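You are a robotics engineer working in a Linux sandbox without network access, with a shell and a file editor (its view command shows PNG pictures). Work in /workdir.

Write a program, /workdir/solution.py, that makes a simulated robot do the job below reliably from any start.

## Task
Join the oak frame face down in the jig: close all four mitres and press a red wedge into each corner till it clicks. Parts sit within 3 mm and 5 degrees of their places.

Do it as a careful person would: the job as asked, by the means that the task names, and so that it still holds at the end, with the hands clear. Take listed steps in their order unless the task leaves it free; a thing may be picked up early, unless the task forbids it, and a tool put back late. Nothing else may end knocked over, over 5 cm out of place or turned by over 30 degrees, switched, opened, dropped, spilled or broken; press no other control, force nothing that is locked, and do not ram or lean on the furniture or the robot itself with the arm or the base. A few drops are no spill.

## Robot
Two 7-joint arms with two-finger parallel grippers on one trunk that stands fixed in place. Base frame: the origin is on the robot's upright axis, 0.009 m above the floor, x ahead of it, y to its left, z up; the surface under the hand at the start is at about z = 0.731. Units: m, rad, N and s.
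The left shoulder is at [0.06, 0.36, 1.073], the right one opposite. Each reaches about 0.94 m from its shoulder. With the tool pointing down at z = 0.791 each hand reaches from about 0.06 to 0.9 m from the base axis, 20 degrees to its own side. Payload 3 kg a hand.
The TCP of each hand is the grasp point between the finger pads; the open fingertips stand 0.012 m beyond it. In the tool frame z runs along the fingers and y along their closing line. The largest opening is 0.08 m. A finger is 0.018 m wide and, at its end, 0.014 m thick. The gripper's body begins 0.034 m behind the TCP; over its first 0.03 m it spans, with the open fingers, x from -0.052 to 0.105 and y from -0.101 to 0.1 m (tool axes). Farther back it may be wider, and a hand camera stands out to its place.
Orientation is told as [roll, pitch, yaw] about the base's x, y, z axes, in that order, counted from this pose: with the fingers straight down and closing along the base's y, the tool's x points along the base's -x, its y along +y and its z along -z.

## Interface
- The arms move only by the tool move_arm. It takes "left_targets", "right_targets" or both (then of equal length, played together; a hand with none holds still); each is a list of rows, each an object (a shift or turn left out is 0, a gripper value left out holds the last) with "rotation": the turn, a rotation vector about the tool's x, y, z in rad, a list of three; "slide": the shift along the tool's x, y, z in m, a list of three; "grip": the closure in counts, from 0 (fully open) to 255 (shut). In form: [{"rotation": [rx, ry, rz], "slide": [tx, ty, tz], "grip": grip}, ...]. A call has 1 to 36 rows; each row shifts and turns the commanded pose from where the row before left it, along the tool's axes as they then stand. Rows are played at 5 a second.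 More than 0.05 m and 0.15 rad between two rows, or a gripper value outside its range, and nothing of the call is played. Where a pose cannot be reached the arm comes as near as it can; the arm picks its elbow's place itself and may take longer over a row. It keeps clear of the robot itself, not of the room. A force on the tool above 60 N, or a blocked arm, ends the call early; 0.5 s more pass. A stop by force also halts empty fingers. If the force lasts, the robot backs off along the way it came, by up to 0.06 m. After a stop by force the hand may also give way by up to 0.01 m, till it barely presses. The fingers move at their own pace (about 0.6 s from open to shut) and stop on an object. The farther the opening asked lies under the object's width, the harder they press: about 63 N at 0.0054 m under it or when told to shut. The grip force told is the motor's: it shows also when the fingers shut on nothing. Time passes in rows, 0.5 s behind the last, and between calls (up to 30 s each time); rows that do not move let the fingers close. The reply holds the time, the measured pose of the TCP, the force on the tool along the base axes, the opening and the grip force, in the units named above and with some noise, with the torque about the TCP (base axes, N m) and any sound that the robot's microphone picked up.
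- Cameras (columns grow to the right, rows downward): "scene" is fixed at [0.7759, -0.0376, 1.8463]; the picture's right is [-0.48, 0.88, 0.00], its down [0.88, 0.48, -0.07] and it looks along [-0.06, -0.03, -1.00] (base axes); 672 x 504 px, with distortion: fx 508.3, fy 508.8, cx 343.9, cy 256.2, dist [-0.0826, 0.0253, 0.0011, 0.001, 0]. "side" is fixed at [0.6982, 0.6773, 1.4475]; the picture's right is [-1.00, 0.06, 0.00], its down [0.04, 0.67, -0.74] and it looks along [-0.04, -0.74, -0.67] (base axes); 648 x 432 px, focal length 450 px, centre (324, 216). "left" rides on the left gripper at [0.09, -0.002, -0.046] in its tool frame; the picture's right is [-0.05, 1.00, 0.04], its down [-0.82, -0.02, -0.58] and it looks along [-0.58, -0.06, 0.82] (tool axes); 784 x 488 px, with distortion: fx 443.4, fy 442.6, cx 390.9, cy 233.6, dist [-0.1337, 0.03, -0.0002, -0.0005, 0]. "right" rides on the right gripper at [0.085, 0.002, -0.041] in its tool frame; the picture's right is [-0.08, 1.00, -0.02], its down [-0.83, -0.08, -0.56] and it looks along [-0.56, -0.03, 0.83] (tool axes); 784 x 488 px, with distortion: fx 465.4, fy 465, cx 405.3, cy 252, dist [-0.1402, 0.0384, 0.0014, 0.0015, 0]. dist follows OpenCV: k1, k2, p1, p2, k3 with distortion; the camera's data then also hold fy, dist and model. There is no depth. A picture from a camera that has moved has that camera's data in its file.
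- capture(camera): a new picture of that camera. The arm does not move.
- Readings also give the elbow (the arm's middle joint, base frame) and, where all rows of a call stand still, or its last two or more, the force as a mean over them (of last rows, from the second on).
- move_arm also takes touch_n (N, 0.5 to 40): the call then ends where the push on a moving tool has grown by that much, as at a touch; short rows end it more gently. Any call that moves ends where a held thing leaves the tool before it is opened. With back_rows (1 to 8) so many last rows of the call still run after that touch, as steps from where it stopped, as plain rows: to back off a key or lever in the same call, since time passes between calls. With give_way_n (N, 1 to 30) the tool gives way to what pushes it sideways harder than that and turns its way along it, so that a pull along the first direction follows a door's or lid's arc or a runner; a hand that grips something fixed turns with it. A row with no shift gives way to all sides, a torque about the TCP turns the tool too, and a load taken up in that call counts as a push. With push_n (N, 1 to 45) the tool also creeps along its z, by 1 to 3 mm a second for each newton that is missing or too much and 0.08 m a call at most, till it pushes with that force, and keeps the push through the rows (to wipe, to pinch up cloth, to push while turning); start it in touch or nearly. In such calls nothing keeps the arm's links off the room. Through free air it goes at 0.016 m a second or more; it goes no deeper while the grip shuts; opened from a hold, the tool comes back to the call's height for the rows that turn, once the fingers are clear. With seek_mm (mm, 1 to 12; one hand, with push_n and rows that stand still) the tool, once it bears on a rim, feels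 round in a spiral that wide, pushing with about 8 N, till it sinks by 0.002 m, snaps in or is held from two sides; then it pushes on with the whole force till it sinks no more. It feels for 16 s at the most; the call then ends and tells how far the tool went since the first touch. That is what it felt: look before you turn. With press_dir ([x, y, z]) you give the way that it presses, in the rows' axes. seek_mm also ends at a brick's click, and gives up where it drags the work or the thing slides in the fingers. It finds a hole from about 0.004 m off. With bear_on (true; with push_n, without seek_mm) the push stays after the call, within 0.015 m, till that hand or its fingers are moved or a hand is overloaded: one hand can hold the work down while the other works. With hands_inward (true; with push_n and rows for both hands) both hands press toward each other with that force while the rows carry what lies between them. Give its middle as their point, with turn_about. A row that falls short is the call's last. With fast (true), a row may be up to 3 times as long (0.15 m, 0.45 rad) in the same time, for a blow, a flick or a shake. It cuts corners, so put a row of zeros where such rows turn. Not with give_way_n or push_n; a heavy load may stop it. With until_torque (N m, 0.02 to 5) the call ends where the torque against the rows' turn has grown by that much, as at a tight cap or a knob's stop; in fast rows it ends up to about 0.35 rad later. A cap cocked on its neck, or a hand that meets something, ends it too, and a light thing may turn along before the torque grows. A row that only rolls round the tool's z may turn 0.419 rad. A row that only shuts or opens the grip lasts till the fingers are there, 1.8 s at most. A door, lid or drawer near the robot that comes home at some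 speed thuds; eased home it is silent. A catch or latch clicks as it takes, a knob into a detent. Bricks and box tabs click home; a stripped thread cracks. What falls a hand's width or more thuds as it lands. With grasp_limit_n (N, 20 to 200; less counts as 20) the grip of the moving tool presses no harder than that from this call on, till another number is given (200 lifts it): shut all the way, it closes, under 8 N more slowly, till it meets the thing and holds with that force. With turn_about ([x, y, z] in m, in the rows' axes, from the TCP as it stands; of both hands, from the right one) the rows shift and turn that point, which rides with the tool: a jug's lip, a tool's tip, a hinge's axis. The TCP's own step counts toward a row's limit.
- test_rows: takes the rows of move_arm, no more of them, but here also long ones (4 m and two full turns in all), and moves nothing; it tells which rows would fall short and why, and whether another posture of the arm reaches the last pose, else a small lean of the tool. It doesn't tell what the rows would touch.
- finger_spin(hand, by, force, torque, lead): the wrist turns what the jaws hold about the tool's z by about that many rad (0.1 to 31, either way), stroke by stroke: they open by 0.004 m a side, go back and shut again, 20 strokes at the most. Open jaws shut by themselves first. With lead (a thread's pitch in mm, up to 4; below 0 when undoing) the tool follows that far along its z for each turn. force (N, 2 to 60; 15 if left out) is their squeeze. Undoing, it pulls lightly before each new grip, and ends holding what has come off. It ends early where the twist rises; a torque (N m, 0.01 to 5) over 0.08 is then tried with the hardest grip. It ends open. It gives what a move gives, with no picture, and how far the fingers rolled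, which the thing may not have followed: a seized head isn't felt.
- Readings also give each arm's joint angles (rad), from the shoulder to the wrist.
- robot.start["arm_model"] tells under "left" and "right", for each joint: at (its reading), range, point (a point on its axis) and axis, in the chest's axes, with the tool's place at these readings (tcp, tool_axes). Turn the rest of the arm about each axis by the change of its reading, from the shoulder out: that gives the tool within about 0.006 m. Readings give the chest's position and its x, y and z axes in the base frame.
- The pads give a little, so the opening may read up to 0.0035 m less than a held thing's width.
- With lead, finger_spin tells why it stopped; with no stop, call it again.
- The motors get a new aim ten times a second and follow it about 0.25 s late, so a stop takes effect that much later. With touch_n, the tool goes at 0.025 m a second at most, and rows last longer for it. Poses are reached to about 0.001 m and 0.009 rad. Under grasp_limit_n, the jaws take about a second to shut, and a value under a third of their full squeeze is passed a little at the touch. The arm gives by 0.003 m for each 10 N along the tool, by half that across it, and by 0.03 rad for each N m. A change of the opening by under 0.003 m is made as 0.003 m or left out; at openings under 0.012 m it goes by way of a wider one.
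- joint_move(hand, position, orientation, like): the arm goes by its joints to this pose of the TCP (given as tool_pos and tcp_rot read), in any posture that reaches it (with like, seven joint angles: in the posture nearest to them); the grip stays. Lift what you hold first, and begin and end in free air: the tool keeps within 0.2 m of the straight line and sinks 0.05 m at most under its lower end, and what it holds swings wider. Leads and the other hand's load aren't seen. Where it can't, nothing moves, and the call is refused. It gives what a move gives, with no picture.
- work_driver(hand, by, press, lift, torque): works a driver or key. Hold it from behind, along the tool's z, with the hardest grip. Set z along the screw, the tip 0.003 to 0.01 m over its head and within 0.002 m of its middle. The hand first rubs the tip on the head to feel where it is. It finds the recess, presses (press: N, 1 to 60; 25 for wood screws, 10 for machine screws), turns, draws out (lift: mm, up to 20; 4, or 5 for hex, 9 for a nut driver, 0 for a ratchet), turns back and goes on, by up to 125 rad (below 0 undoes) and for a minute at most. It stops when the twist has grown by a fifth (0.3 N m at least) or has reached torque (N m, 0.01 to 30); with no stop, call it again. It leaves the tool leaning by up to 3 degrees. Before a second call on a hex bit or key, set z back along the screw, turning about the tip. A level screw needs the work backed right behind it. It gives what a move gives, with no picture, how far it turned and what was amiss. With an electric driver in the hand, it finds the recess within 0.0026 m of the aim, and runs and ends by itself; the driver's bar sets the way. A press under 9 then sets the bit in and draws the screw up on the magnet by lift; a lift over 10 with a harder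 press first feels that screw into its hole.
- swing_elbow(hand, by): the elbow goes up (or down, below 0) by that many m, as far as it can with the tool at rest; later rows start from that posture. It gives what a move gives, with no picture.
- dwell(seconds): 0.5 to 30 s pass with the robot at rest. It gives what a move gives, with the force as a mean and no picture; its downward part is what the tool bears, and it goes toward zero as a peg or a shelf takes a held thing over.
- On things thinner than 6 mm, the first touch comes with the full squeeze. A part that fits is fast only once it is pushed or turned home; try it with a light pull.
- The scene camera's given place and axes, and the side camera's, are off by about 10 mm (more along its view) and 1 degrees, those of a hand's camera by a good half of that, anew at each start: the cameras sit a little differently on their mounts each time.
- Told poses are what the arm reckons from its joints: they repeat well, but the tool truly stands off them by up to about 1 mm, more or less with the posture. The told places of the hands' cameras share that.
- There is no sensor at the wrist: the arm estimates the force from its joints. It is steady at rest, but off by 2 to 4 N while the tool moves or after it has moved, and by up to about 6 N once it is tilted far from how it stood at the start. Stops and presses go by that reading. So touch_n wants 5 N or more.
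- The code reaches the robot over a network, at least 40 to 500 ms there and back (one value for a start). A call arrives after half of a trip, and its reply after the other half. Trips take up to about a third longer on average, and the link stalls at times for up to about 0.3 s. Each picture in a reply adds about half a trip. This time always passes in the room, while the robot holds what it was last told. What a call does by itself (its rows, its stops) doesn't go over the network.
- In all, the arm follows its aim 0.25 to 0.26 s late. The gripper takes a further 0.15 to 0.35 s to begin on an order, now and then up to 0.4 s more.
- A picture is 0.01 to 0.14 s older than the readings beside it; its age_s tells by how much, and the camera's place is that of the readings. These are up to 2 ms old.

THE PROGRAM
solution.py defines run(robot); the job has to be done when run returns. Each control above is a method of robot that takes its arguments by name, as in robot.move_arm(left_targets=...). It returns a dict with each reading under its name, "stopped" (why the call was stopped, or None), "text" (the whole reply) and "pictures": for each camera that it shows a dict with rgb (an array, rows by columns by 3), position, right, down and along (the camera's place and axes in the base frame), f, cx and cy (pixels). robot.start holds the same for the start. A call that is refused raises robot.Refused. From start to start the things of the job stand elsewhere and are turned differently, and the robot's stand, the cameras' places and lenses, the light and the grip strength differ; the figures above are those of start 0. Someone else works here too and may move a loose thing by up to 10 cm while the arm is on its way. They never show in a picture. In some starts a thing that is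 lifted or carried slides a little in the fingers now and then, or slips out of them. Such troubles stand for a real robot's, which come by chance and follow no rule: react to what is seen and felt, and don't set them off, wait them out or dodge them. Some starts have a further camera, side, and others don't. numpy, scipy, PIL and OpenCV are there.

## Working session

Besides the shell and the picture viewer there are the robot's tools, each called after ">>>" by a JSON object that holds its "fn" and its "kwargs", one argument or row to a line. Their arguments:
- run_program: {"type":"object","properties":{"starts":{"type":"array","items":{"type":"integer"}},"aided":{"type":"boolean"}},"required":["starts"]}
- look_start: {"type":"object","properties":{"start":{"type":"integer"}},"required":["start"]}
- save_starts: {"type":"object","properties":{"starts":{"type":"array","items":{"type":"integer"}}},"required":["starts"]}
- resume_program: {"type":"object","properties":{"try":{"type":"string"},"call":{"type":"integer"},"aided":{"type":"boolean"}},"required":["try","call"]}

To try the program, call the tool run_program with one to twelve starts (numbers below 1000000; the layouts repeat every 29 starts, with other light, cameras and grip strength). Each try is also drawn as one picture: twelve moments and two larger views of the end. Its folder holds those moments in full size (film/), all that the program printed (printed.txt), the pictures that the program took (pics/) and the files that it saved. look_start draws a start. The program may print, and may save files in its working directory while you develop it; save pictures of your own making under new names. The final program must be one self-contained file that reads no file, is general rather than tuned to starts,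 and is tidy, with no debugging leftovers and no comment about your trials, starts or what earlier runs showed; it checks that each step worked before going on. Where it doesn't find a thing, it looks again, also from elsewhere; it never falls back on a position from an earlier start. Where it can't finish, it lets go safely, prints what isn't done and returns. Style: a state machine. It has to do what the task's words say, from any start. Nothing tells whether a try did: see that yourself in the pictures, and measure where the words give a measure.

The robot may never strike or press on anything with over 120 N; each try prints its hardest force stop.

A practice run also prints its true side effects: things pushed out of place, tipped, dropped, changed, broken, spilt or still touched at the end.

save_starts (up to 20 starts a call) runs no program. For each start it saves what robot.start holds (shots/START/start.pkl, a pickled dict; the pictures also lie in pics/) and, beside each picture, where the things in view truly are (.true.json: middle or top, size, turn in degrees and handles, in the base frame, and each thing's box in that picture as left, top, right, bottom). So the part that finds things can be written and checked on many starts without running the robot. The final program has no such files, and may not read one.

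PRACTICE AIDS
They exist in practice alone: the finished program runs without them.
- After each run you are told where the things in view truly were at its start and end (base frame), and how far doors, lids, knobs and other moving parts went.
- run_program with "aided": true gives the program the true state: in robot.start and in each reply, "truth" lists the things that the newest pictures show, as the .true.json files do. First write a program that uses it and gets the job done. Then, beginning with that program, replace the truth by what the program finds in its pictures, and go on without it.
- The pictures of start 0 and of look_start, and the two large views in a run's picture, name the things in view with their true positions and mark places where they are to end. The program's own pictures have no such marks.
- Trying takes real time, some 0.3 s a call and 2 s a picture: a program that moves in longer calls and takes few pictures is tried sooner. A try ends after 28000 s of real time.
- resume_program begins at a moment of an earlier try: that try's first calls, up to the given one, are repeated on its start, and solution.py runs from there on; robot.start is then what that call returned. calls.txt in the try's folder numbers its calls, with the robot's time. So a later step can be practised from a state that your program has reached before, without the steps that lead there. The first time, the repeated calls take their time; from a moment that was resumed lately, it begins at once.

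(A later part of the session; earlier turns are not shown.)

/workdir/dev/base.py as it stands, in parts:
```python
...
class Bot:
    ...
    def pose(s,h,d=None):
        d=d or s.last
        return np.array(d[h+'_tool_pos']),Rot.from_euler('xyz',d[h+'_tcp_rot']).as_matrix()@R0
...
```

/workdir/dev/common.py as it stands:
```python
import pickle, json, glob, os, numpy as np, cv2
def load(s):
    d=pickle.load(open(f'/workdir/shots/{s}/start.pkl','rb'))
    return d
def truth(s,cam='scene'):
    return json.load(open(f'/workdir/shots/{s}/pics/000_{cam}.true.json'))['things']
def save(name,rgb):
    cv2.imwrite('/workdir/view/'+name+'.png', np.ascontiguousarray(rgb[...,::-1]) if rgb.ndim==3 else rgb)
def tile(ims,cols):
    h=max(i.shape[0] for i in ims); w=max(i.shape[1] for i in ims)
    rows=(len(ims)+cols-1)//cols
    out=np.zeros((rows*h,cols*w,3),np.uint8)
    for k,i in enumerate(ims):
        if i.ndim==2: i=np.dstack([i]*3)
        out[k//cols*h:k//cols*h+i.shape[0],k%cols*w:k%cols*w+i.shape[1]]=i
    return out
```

View /workdir/view/a.png

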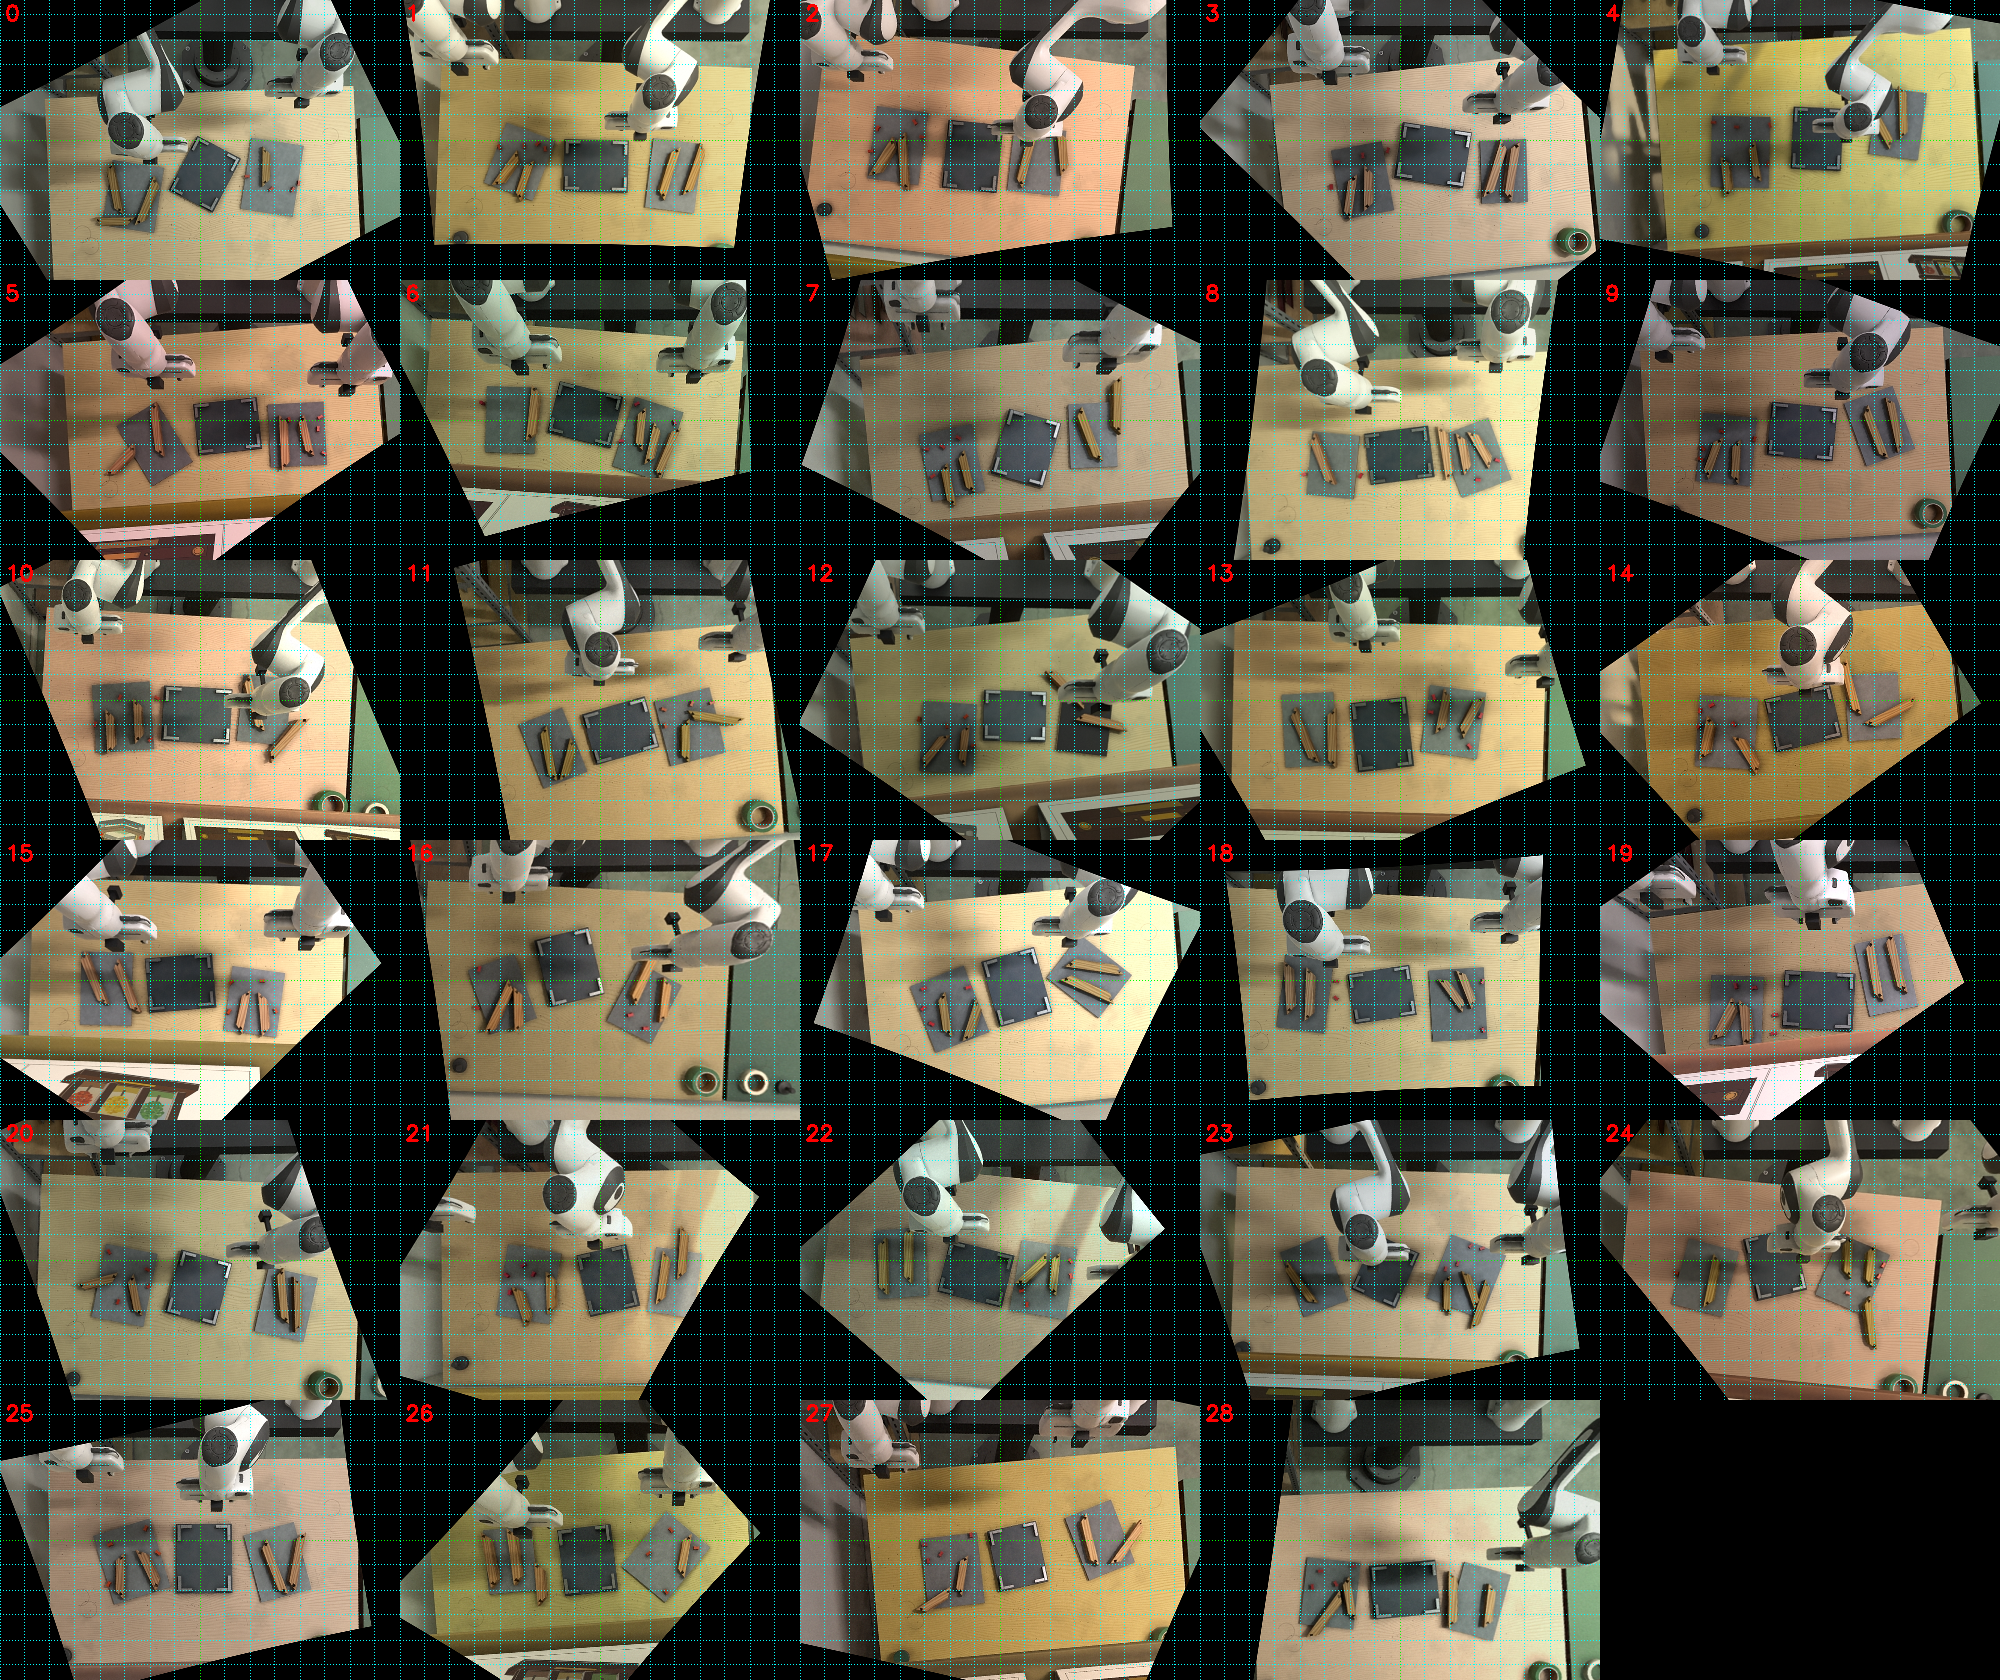

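View /workdir/view/b.png

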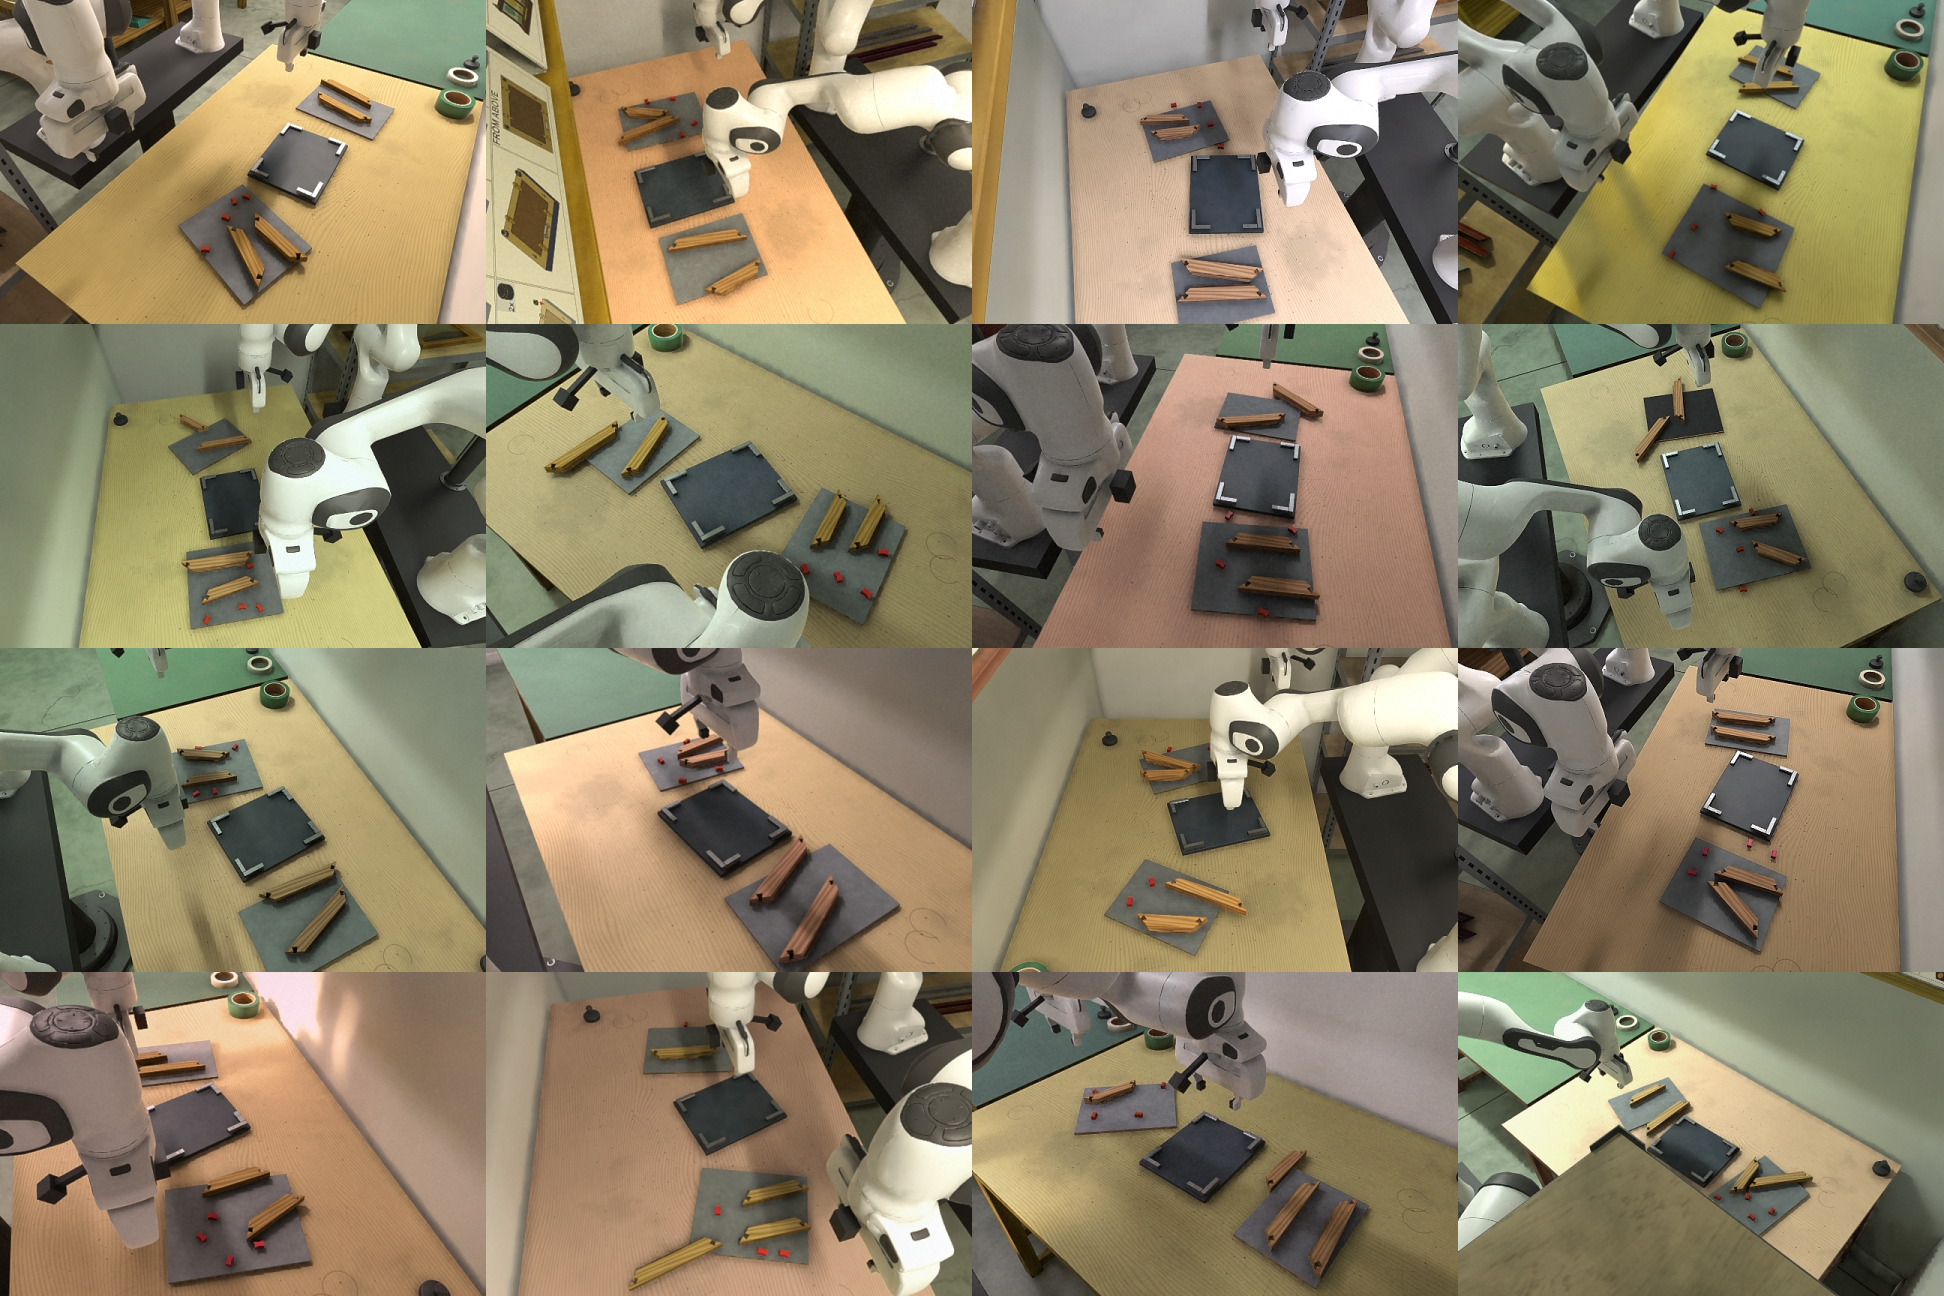

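```bash
mkdir -p /workdir/src && cd /workdir/src && cat > 10_geometry.py <<'EOF'
"""Join the oak frame in its jig: lay in the four mitred sides, then press a wedge into each corner."""
import itertools

import cv2
import numpy as np
from scipy import ndimage
from scipy.optimize import least_squares
from scipy.spatial.transform import Rotation

MM = 0.001
X, Y, Z = np.eye(3)


# ---------------------------------------------------------------- geometry

def turn(vector):
    return Rotation.from_rotvec(vector).as_matrix()


def rotvec(matrix):
    return Rotation.from_matrix(matrix).as_rotvec()


def norm(vector):
    return np.linalg.norm(vector, axis=-1)


def unit(vector):
    return vector / np.maximum(norm(vector), 1e-12)[..., None]


def heading(vector):
    return np.arctan2(vector[1], vector[0])


def wrap(angle):
    return (angle + np.pi) % (2 * np.pi) - np.pi


def lattice(*axes):
    return np.stack(np.meshgrid(*axes, indexing="ij"), -1).astype(float)


class Pose:
    """A place p and axes R. Poses chain with @; calling one maps points out of its frame."""

    def __init__(self, p=np.zeros(3), R=np.eye(3)):
        self.p, self.R = np.array(p, float), R

    def __matmul__(self, other):
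        return Pose(self(other.p), self.R @ other.R)

    def __call__(self, points):
        return points @ self.R.T + self.p

    def local(self, points):
        return (points - self.p) @ self.R

    def inverse(self):
        return Pose(-self.p @ self.R, self.R.T)

    def moved(self, shift, spin=np.zeros(3)):
        return Pose(self.p + shift, turn(spin) @ self.R)


class Shape:
    """A solid made of upright prisms on one floor, given in mm at nominal size."""

    CELL = 0.2 * MM

    def __init__(self, name, floor, prisms, spacing):
        self.name, self.floor = name, floor * MM
        self.prisms = [(np.array(outline, float) * MM, top * MM) for outline, top in prisms]
        self.corners = np.array([[*xy, z] for outline, top in self.prisms
                                 for xy in outline for z in (self.floor, top)])
        self.half = abs(self.corners).max(0)
        self.origin = -self.half[:2] - MM
        self.tops = np.full(np.ceil(-2 * self.origin / self.CELL).astype(int), -1, np.float32)
        for outline, top in self.prisms:
            cells = np.round((outline - self.origin)[:, ::-1] / self.CELL * 16).astype(np.int32)
            cv2.fillPoly(self.tops, [cells], top, shift=4)
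        self.points, self.tangents, self.outward = self.sample_edges(spacing * MM)

    def holds(self, points):
        cells = np.round((points[..., :2] - self.origin) / self.CELL).astype(int)
        cells = np.clip(cells, 0, np.array(self.tops.shape) - 1)
        return (points[..., 2] > self.floor) & (points[..., 2] < self.tops[cells[..., 0], cells[..., 1]])

    def sample_edges(self, spacing):
        """Points on the convex edges, with the edge's direction and the way out of the solid."""
        points, tangents = [], []
        for outline, top in self.prisms:
            for a, b in zip(outline, np.roll(outline, -1, 0)):
                for start, end in np.array([[[*a, top], [*b, top]], [[*a, self.floor], [*b, self.floor]],
                                            [[*a, self.floor], [*a, top]]]):
                    length = norm(end - start)
                    count = max(2, round(min(length / spacing, 2.5 * np.sqrt(length / spacing))))
                    points += [start + (end - start) * (k + 1) / (count + 1) for k in range(count)]
                    tangents += [unit(end - start)] * count
        points, tangents = np.array(points), np.array(tangents)
        across = unit(np.cross(tangents, [0.3, 0.5, 0.8]))
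        angles = np.linspace(0, 2 * np.pi, 24, endpoint=False)[:, None, None]
        ring = np.cos(angles) * across + np.sin(angles) * np.cross(tangents, across)
        inside = self.holds(points + MM * ring)
        convex = (inside.mean(0) < 0.4) & inside.any(0)
        return points[convex], tangents[convex], -unit((ring * inside[..., None]).sum(0))[convex]


def rectangle(x0, x1, y0, y1):
    return [(x0, y0), (x1, y0), (x1, y1), (x0, y1)]


def mirrored(outline):
    return list(outline) + [(-x, y) for x, y in reversed(outline)]


def side_shape(name, length):
    """A side face down: x along it, its outer face at -y, the rabbet at +y, a pocket in each mitre."""
    end = length / 2
    mouth, along, inward = np.array([end - 15, -3]), unit(np.array([-1, 1])), unit(np.array([-1, -1]))
    pocket = [mouth + a * along + b * inward for a, b in ((-4.25, 0), (-6.7, 10.2), (6.7, 10.2), (4.25, 0))]
    tip, heel = (end, -18), (end - 36, 18)
    return Shape(name, -11, [(mirrored([tip, heel]), -2), (mirrored([tip, *pocket, heel]), -1),
                             (mirrored([tip, *pocket, (end - 29.3, 11.3)]), 11)], 2.5)


def jig_shape():
    """The plate with two bars at each corner; the origin is in the plate's upper face."""
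    bars = [(np.array(bar) * signs, 12) for signs in itertools.product((1, -1), repeat=2)
            for bar in (rectangle(65, 122.3, 87.3, 97.3), rectangle(112.3, 122.3, 45.3, 85.4))]
    return Shape("jig", -14, [(rectangle(-130, 130, -105, 105), 0)] + bars, 6)


LONG, SHORT, JIG = side_shape("long side", 220), side_shape("short side", 170), jig_shape()
WEDGE = Shape("wedge", -6.5, [([(10, -6.5), (10, 6.5), (0, 4), (-10, 6.5), (-10, -6.5), (0, -4)], 6.5)], 2)


class Thing:
    """A shape at a pose and a scale; support is the share of its edges that the pictures confirmed."""

    def __init__(self, shape, pose, scale, support=0.0):
        self.shape, self.pose, self.scale, self.support = shape, pose, scale, support

    def at(self, pose):
        return Thing(self.shape, pose, self.scale, self.support)

    def place(self, points):
        return self.pose(points * self.scale)

    def holds(self, points):
        return self.shape.holds(self.pose.local(points) / self.scale)

    @property
    def half(self):
        return self.shape.half * self.scale

    @property
    def foot(self):
        return self.place(self.shape.corners)[:, 2].min()

    @property
    def top(self):
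        return self.place(self.shape.corners)[:, 2].max()


EOF
cat > 20_view.py <<'EOF'
# ---------------------------------------------------------------- pictures

class View:
    """A picture with its lens and the camera's pose: as told, and as corrected."""

    def __init__(self, picture, correction=Pose()):
        self.rgb = np.asarray(picture["rgb"], np.float32)
        self.size = np.array(self.rgb.shape[1::-1])
        axes = np.column_stack([picture[key] for key in ("right", "down", "along")])
        self.told = Pose(picture["position"], turn(rotvec(axes)))
        self.pose = self.told @ correction
        self.focal = np.array([picture["f"], picture.get("fy", picture["f"])])
        self.centre = np.array([picture["cx"], picture["cy"]])
        self.dist = np.array(picture.get("dist", np.zeros(5)), float)
        self.open = np.ones(self.rgb.shape[:2], np.uint8)

    def distort(self, xy):
        k1, k2, p1, p2, k3 = self.dist
        x, y = xy[..., 0], xy[..., 1]
        r = np.minimum(x * x + y * y, 2.0)
        gain = 1 + r * (k1 + r * (k2 + r * k3))
        return np.stack([x * gain + 2 * p1 * x * y + p2 * (r + 2 * x * x),
                         y * gain + 2 * p2 * x * y + p1 * (r + 2 * y * y)], -1)

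    def project(self, points):
        q = self.pose.local(points)
        xy = np.clip(q[..., :2] / np.maximum(q[..., 2:], 1e-6), -4, 4)
        return self.distort(xy) * self.focal + self.centre

    def rays(self, pixels):
        """Directions in the camera's own axes."""
        target = (np.asarray(pixels, float) - self.centre) / self.focal
        xy = target.copy()
        for _ in range(15):
            xy += target - self.distort(xy)
        return np.concatenate([xy, np.ones_like(xy[..., :1])], -1)

    def hit(self, pixels, height):
        ray = self.rays(pixels) @ self.pose.R.T
        return self.pose.p + ray * (height - self.pose.p[2]) / np.minimum(ray[..., 2:], -1e-3)

    def shows(self, pixels, margin=3):
        cells = np.clip(np.round(pixels), 0, self.size - 1).astype(int)
        framed = ((pixels >= margin) & (pixels < self.size - 1 - margin)).all(-1)
        return framed & (self.open[cells[..., 1], cells[..., 0]] > 0)

    def cover(self, points):
        """Rule out the part of the picture that a convex body hides."""
        cv2.fillConvexPoly(self.open, cv2.convexHull(self.project(points).astype(np.int32)), 0)

    def sample(self, pixels, image=None):
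        return cv2.remap(self.rgb if image is None else image, pixels.astype(np.float32), None,
                         cv2.INTER_CUBIC, borderMode=cv2.BORDER_REPLICATE)

    def from_above(self, points):
        """The colours at a lattice of points, and which of them are in the picture."""
        pixels = self.project(points)
        return np.maximum(self.sample(pixels), 0), self.shows(pixels)


class Edges:
    """Colour steps in the pictures, searched across those edges of a thing that should be in sight."""

    STEP = 0.5

    def __init__(self, thing, views, reach, others=()):
        self.offsets = np.arange(-reach, reach + 0.1, self.STEP)
        scans = [self.scan(thing, view, others) for view in views]
        self.slopes, contrast = (np.concatenate(part) for part in zip(*scans))
        self.share = len(contrast) / len(thing.shape.points) / len(views)
        before, here, after = contrast[:, :-2], contrast[:, 1:-1], contrast[:, 2:]
        peak = (here > before) & (here >= after)
        shift = (after - before) / np.maximum(2 * (2 * here - before - after), 1e-9)
        self.places = self.offsets[1:-1] + self.STEP * shift * peak
        self.weights = peak * here ** 2 / (here ** 2 + 0.06 ** 2)

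    def scan(self, thing, view, others):
        points = thing.place(thing.shape.points)
        pixels = view.project(points)
        sight = points + thing.shape.outward @ thing.pose.R.T * 0.3 * MM
        sight = sight + np.geomspace(0.7 * MM, 0.06, 20)[:, None, None] * unit(view.pose.p - points)
        seen = view.shows(pixels)
        for body in (thing, *others):
            seen &= ~body.holds(sight).any(0)
        if not seen.any():
            return np.zeros((0, 7)), np.zeros((0, len(self.offsets)))
        points, pixels = points[seen], pixels[seen]
        motion = np.stack([view.project(points + 1e-4 * axis) - pixels for axis in (X, Y, Z)], -1) / 1e-4
        along = unit(np.einsum("nij,nj->ni", motion, thing.shape.tangents[seen] @ thing.pose.R.T))
        across = along[:, ::-1] * [1, -1]
        slope, lever = np.einsum("nij,ni->nj", motion, across), points - thing.pose.p
        line = pixels[:, None] + self.offsets[:, None] * across[:, None]
        colour = np.mean([view.sample(line + k * along[:, None]) for k in (-1.2, 0, 1.2)], 0)
        step = ndimage.gaussian_filter1d(colour, 1.2, 1, order=1, mode="nearest") / self.STEP
        step /= ndimage.gaussian_filter1d(colour, 12, 1, mode="nearest") + 25
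        light = step.mean(-1)
        contrast = np.sqrt(light ** 2 + 4 * step.var(-1)) * view.shows(line, 0)
        return np.column_stack([slope, np.cross(lever, slope), (slope * lever).sum(1)]), contrast

    def nearness(self, shifts, blur):
        return self.weights * np.exp(-0.5 * ((self.places - shifts[:, None]) / blur) ** 2)

    def support(self, change=np.zeros(7), blur=0.9):
        return self.nearness(self.slopes @ change, blur).max(1).sum() / (len(self.slopes) + 8)

    def best_changes(self, spread, count):
        """Of many trial changes of pose, those that lay the most edges on colour steps."""
        table = np.stack([self.nearness(np.full(len(self.slopes), at), 1.8).max(1) for at in self.offsets], 1)
        trials = np.random.default_rng(0).normal(size=(1500, 7)) * spread
        cells = np.round((trials @ self.slopes.T - self.offsets[0]) / self.STEP).astype(int)
        scores = table[np.arange(len(table)), np.clip(cells, 0, table.shape[1] - 1)].sum(1)
        return trials[np.argsort(-scores)[:count]]

    def settle(self, change, spread, drift, blurs):
        """Draw the edges onto the steps near them; spread weighs against leaving the first guess."""
        scaled = self.slopes * spread
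        for blur in blurs:
            near = self.nearness(self.slopes @ change, blur) ** 2
            total = near.sum(1) + 1e-9
            weight = total / (total + 0.15) / blur ** 2
            target = (near * self.places).sum(1) / total + self.slopes @ drift
            normal = scaled.T @ (scaled * weight[:, None]) + np.eye(7)
            change = np.linalg.solve(normal, scaled.T @ (weight * target)) * spread - drift
        return change


def spread(level, height, tilt, yaw, scale=0.0):
    """How far a guess may be off: along x, y, z in mm, about them in degrees, and in scale."""
    return np.array([level * MM, level * MM, height * MM, *np.radians([tilt, tilt, yaw]), scale])


def fit(thing, views, doubt, others=(), search=True):
    """The thing moved so that its edges lie on those in the pictures."""
    drift = np.zeros(7)
    zoom = max(view.focal[0] / norm(view.pose.p - thing.pose.p) for view in views)
    wide = int(np.clip(2.5 * zoom * (norm(doubt[:3]) + doubt[5] * thing.half[0]), 6, 50))
    for reach in ((wide, 6, 5, 4) if search else (6, 5, 4)):
        edges = Edges(thing, views, reach, others)
        if len(edges.slopes) < 12:
            return Thing(thing.shape, thing.pose, thing.scale)
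        starts = [np.zeros(7), *(edges.best_changes(doubt, 6) if search else ())]
        blurs = np.geomspace(3.5 if search else reach / 2.5, 1.1, 10)
        change = max((edges.settle(start, doubt, drift, blurs) for start in starts), key=edges.support)
        drift += change
        thing = Thing(thing.shape, thing.pose.moved(change[:3], change[3:6]), thing.scale * (1 + change[6]),
                      edges.support(change))
        search = False
    return thing


EOF
cd ../dev && cat > lib.py <<'EOF'
import glob
from common import *
np.set_printoptions(suppress=True,linewidth=200,precision=2)
for _f in sorted(glob.glob('/workdir/src/[0-9]*.py')): exec(compile(open(_f).read(),_f,'exec'))
def draw(view,things,zoom=2,crop=None,col=(0,255,255)):
    im=cv2.resize(np.clip(view.rgb,0,255).astype(np.uint8),None,fx=zoom,fy=zoom,interpolation=cv2.INTER_CUBIC)
    for t in things:
        P=t.place(t.shape.points)
        sight=P+t.shape.outward@t.pose.R.T*.3*MM
        sight=sight+np.geomspace(.7*MM,.06,20)[:,None,None]*unit(view.pose.p-P)
        uv=(view.project(P[~t.holds(sight).any(0)])+.5)*zoom-.5
        for u in uv: cv2.circle(im,tuple(np.round(u*16).astype(int)),14,col,-1,cv2.LINE_AA,4)
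    if crop is not None:
        c=(view.project(crop[0])*zoom).astype(int); r=crop[1]
        im=cv2.getRectSubPix(im,(2*r,2*r),(float(c[0]),float(c[1])))
    return im
def desc(t): return '%s p=%s rpy=%s s=%.4f sup=%.2f'%(t.shape.name,t.pose.p*1000,Rotation.from_matrix(t.pose.R).as_euler('xyz',degrees=True),t.scale,t.support)
def from_truth(t,scale):
    n=t['name']; yaw=np.radians(t['yaw'])
    if 'jig' in n: return Thing(JIG,Pose(np.array(t['centre'])+[0,0,.001],turn(Z*yaw)),scale)
    if 'wedge' in n: return Thing(WEDGE,Pose(t['centre'],turn(Z*(yaw+np.pi/4))),scale)
    if 'oak' in n: return Thing(LONG if 'long' in n else SHORT,Pose(t['centre'],turn(Z*yaw)),scale)
EOF
cat > t1.py <<'EOF'
from lib import *
import time
C=pickle.load(open('cal1.pkl','rb'))
L=pickle.load(open('../runs/005_start35/log.pkl','rb'))
def views(h,tags):
    x=C[35,h,'plain']; return [View(d['pictures'][h],Pose(x[:3],turn(x[3:6]))) for d in L if d['cam']==h and d['tag'] in tags]
T=[from_truth(t,.992) for t in truth(35)]
print([len(s.points) for s in (JIG,LONG,SHORT,WEDGE)])
ims=[]
if __name__=='__main__':
  for th,V in ((T[0],views('right',['jig','corner'])),(T[0],views('left',['jig'])),(T[2],views('left',['side','end'])),(T[7],views('left',['wedge']))):
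    t=time.time(); f=fit(th,V,spread(2,2,1,2,.02)); print(desc(th),'\n',desc(f),time.time()-t)
    for v in V: print('    ',desc(fit(f.at(f.pose.moved([.003,-.002,0],[0,0,.03])),[v],spread(3,.01,.01,2))))
    ims+=[draw(v,[f],2 if th.shape is not WEDGE else 6,(f.pose.p,480)) for v in V[:1]]
  save('a',tile(ims,2))
EOF
python3 t1.py
```

```text
[340, 364, 344, 88]
jig p=[ 587. -147.  757.] rpy=[ 0.  0. 76.] s=0.9920 sup=0.00 
 jig p=[ 586.51 -146.58  756.56] rpy=[ 0.09 -0.   75.87] s=0.9914 sup=0.71 1.1295104026794434
     jig p=[ 586.54 -146.73  756.56] rpy=[ 0.09 -0.   75.84] s=0.9914 sup=0.70
     jig p=[ 586.48 -146.29  756.56] rpy=[ 0.09 -0.   75.89] s=0.9914 sup=0.69
     jig p=[ 586.45 -146.5   756.56] rpy=[ 0.09 -0.   75.89] s=0.9914 sup=0.75
     jig p=[ 586.37 -146.69  756.56] rpy=[ 0.09 -0.   75.88] s=0.9914 sup=0.71
     jig p=[ 586.67 -146.51  756.56] rpy=[ 0.09 -0.   75.86] s=0.9914 sup=0.75
     jig p=[ 586.69 -146.62  756.56] rpy=[ 0.09 -0.   75.85] s=0.9914 sup=0.79
     jig p=[ 586.49 -146.58  756.56] rpy=[ 0.09 -0.   75.89] s=0.9914 sup=0.71
     jig p=[ 586.27 -146.55  756.56] rpy=[ 0.09 -0.   75.87] s=0.9914 sup=0.76
     jig p=[ 586.91 -146.62  756.56] rpy=[ 0.09 -0.   75.79] s=0.9914 sup=0.69
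     jig p=[ 586.58 -146.51  756.56] rpy=[ 0.09 -0.   75.84] s=0.9914 sup=0.74
     jig p=[ 586.82 -146.93  756.56] rpy=[ 0.09 -0.   75.81] s=0.9914 sup=0.68
     jig p=[ 586.59 -146.62  756.56] rpy=[ 0.09 -0.   75.81] s=0.9914 sup=0.48
     jig p=[ 587.09 -147.42  756.56] rpy=[ 0.09 -0.   75.37] s=0.9914 sup=0.56
     jig p=[ 586.41 -146.73  756.56] rpy=[ 0.09 -0.   75.78] s=0.9914 sup=0.51
jig p=[ 587. -147.  757.] rpy=[ 0.  0. 76.] s=0.9920 sup=0.00 
 jig p=[ 587.17 -147.2   757.16] rpy=[ 0.03  0.04 75.89] s=0.9907 sup=0.62 0.3050265312194824
     jig p=[ 587.29 -147.37  757.16] rpy=[ 0.03  0.04 75.88] s=0.9907 sup=0.59
     jig p=[ 587.11 -147.03  757.16] rpy=[ 0.03  0.04 75.9 ] s=0.9907 sup=0.61
     jig p=[ 587.19 -147.38  757.16] rpy=[ 0.03  0.04 75.91] s=0.9907 sup=0.65
     jig p=[ 587.26 -147.22  757.16] rpy=[ 0.03  0.04 75.91] s=0.9907 sup=0.59
     jig p=[ 587.16 -147.03  757.16] rpy=[ 0.03  0.04 75.87] s=0.9907 sup=0.60
     jig p=[ 587.01 -147.09  757.16] rpy=[ 0.03  0.04 75.88] s=0.9907 sup=0.59
     jig p=[ 587.1  -147.18  757.16] rpy=[ 0.03  0.04 75.9 ] s=0.9907 sup=0.63
     jig p=[ 587.27 -147.31  757.16] rpy=[ 0.03  0.04 75.87] s=0.9907 sup=0.62
short side p=[647.  67. 764.] rpy=[  0.   0. 175.] s=0.9920 sup=0.00 
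 short side p=[647.59  66.83 764.13] rpy=[  0.09   0.21 174.97] s=0.9902 sup=0.68 0.4297497272491455
     short side p=[647.6   66.65 764.13] rpy=[  0.09   0.21 174.97] s=0.9902 sup=0.75
     short side p=[647.64  66.99 764.13] rpy=[  0.09   0.21 174.94] s=0.9902 sup=0.70
     short side p=[647.78  66.99 764.13] rpy=[  0.09   0.21 174.95] s=0.9902 sup=0.78
     short side p=[647.49  66.73 764.13] rpy=[  0.09   0.21 175.06] s=0.9902 sup=0.59
     short side p=[647.81  66.71 764.13] rpy=[  0.09   0.21 174.98] s=0.9902 sup=0.75
     short side p=[647.48  66.89 764.13] rpy=[  0.09   0.21 175.05] s=0.9902 sup=0.75
     short side p=[647.59  66.81 764.12] rpy=[  0.09   0.21 175.  ] s=0.9902 sup=0.76
     short side p=[647.41  66.84 764.13] rpy=[  0.09   0.21 174.95] s=0.9902 sup=0.63
     short side p=[647.47  67.14 764.13] rpy=[  0.09   0.21 175.08] s=0.9902 sup=0.72
     short side p=[647.69  67.02 764.12] rpy=[  0.09   0.21 175.16] s=0.9902 sup=0.53
wedge p=[548.  57. 759.] rpy=[  0.   0. 120.] s=0.9920 sup=0.00 
 wedge p=[548.21  56.58 759.05] rpy=[  0.42   0.61 120.01] s=0.9800 sup=0.74 0.06417465209960938
     wedge p=[548.42  56.68 759.05] rpy=[  0.42   0.61 120.04] s=0.9800 sup=0.67
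     wedge p=[548.2   56.63 759.05] rpy=[  0.42   0.61 119.83] s=0.9800 sup=0.75
     wedge p=[548.09  56.56 759.05] rpy=[  0.42   0.61 120.12] s=0.9800 sup=0.71
     wedge p=[548.07  56.78 759.05] rpy=[  0.42   0.61 120.22] s=0.9800 sup=0.68
     wedge p=[548.21  56.74 759.05] rpy=[  0.42   0.61 120.22] s=0.9800 sup=0.68
     wedge p=[548.31  56.43 759.05] rpy=[  0.42   0.61 120.1 ] s=0.9800 sup=0.74
```

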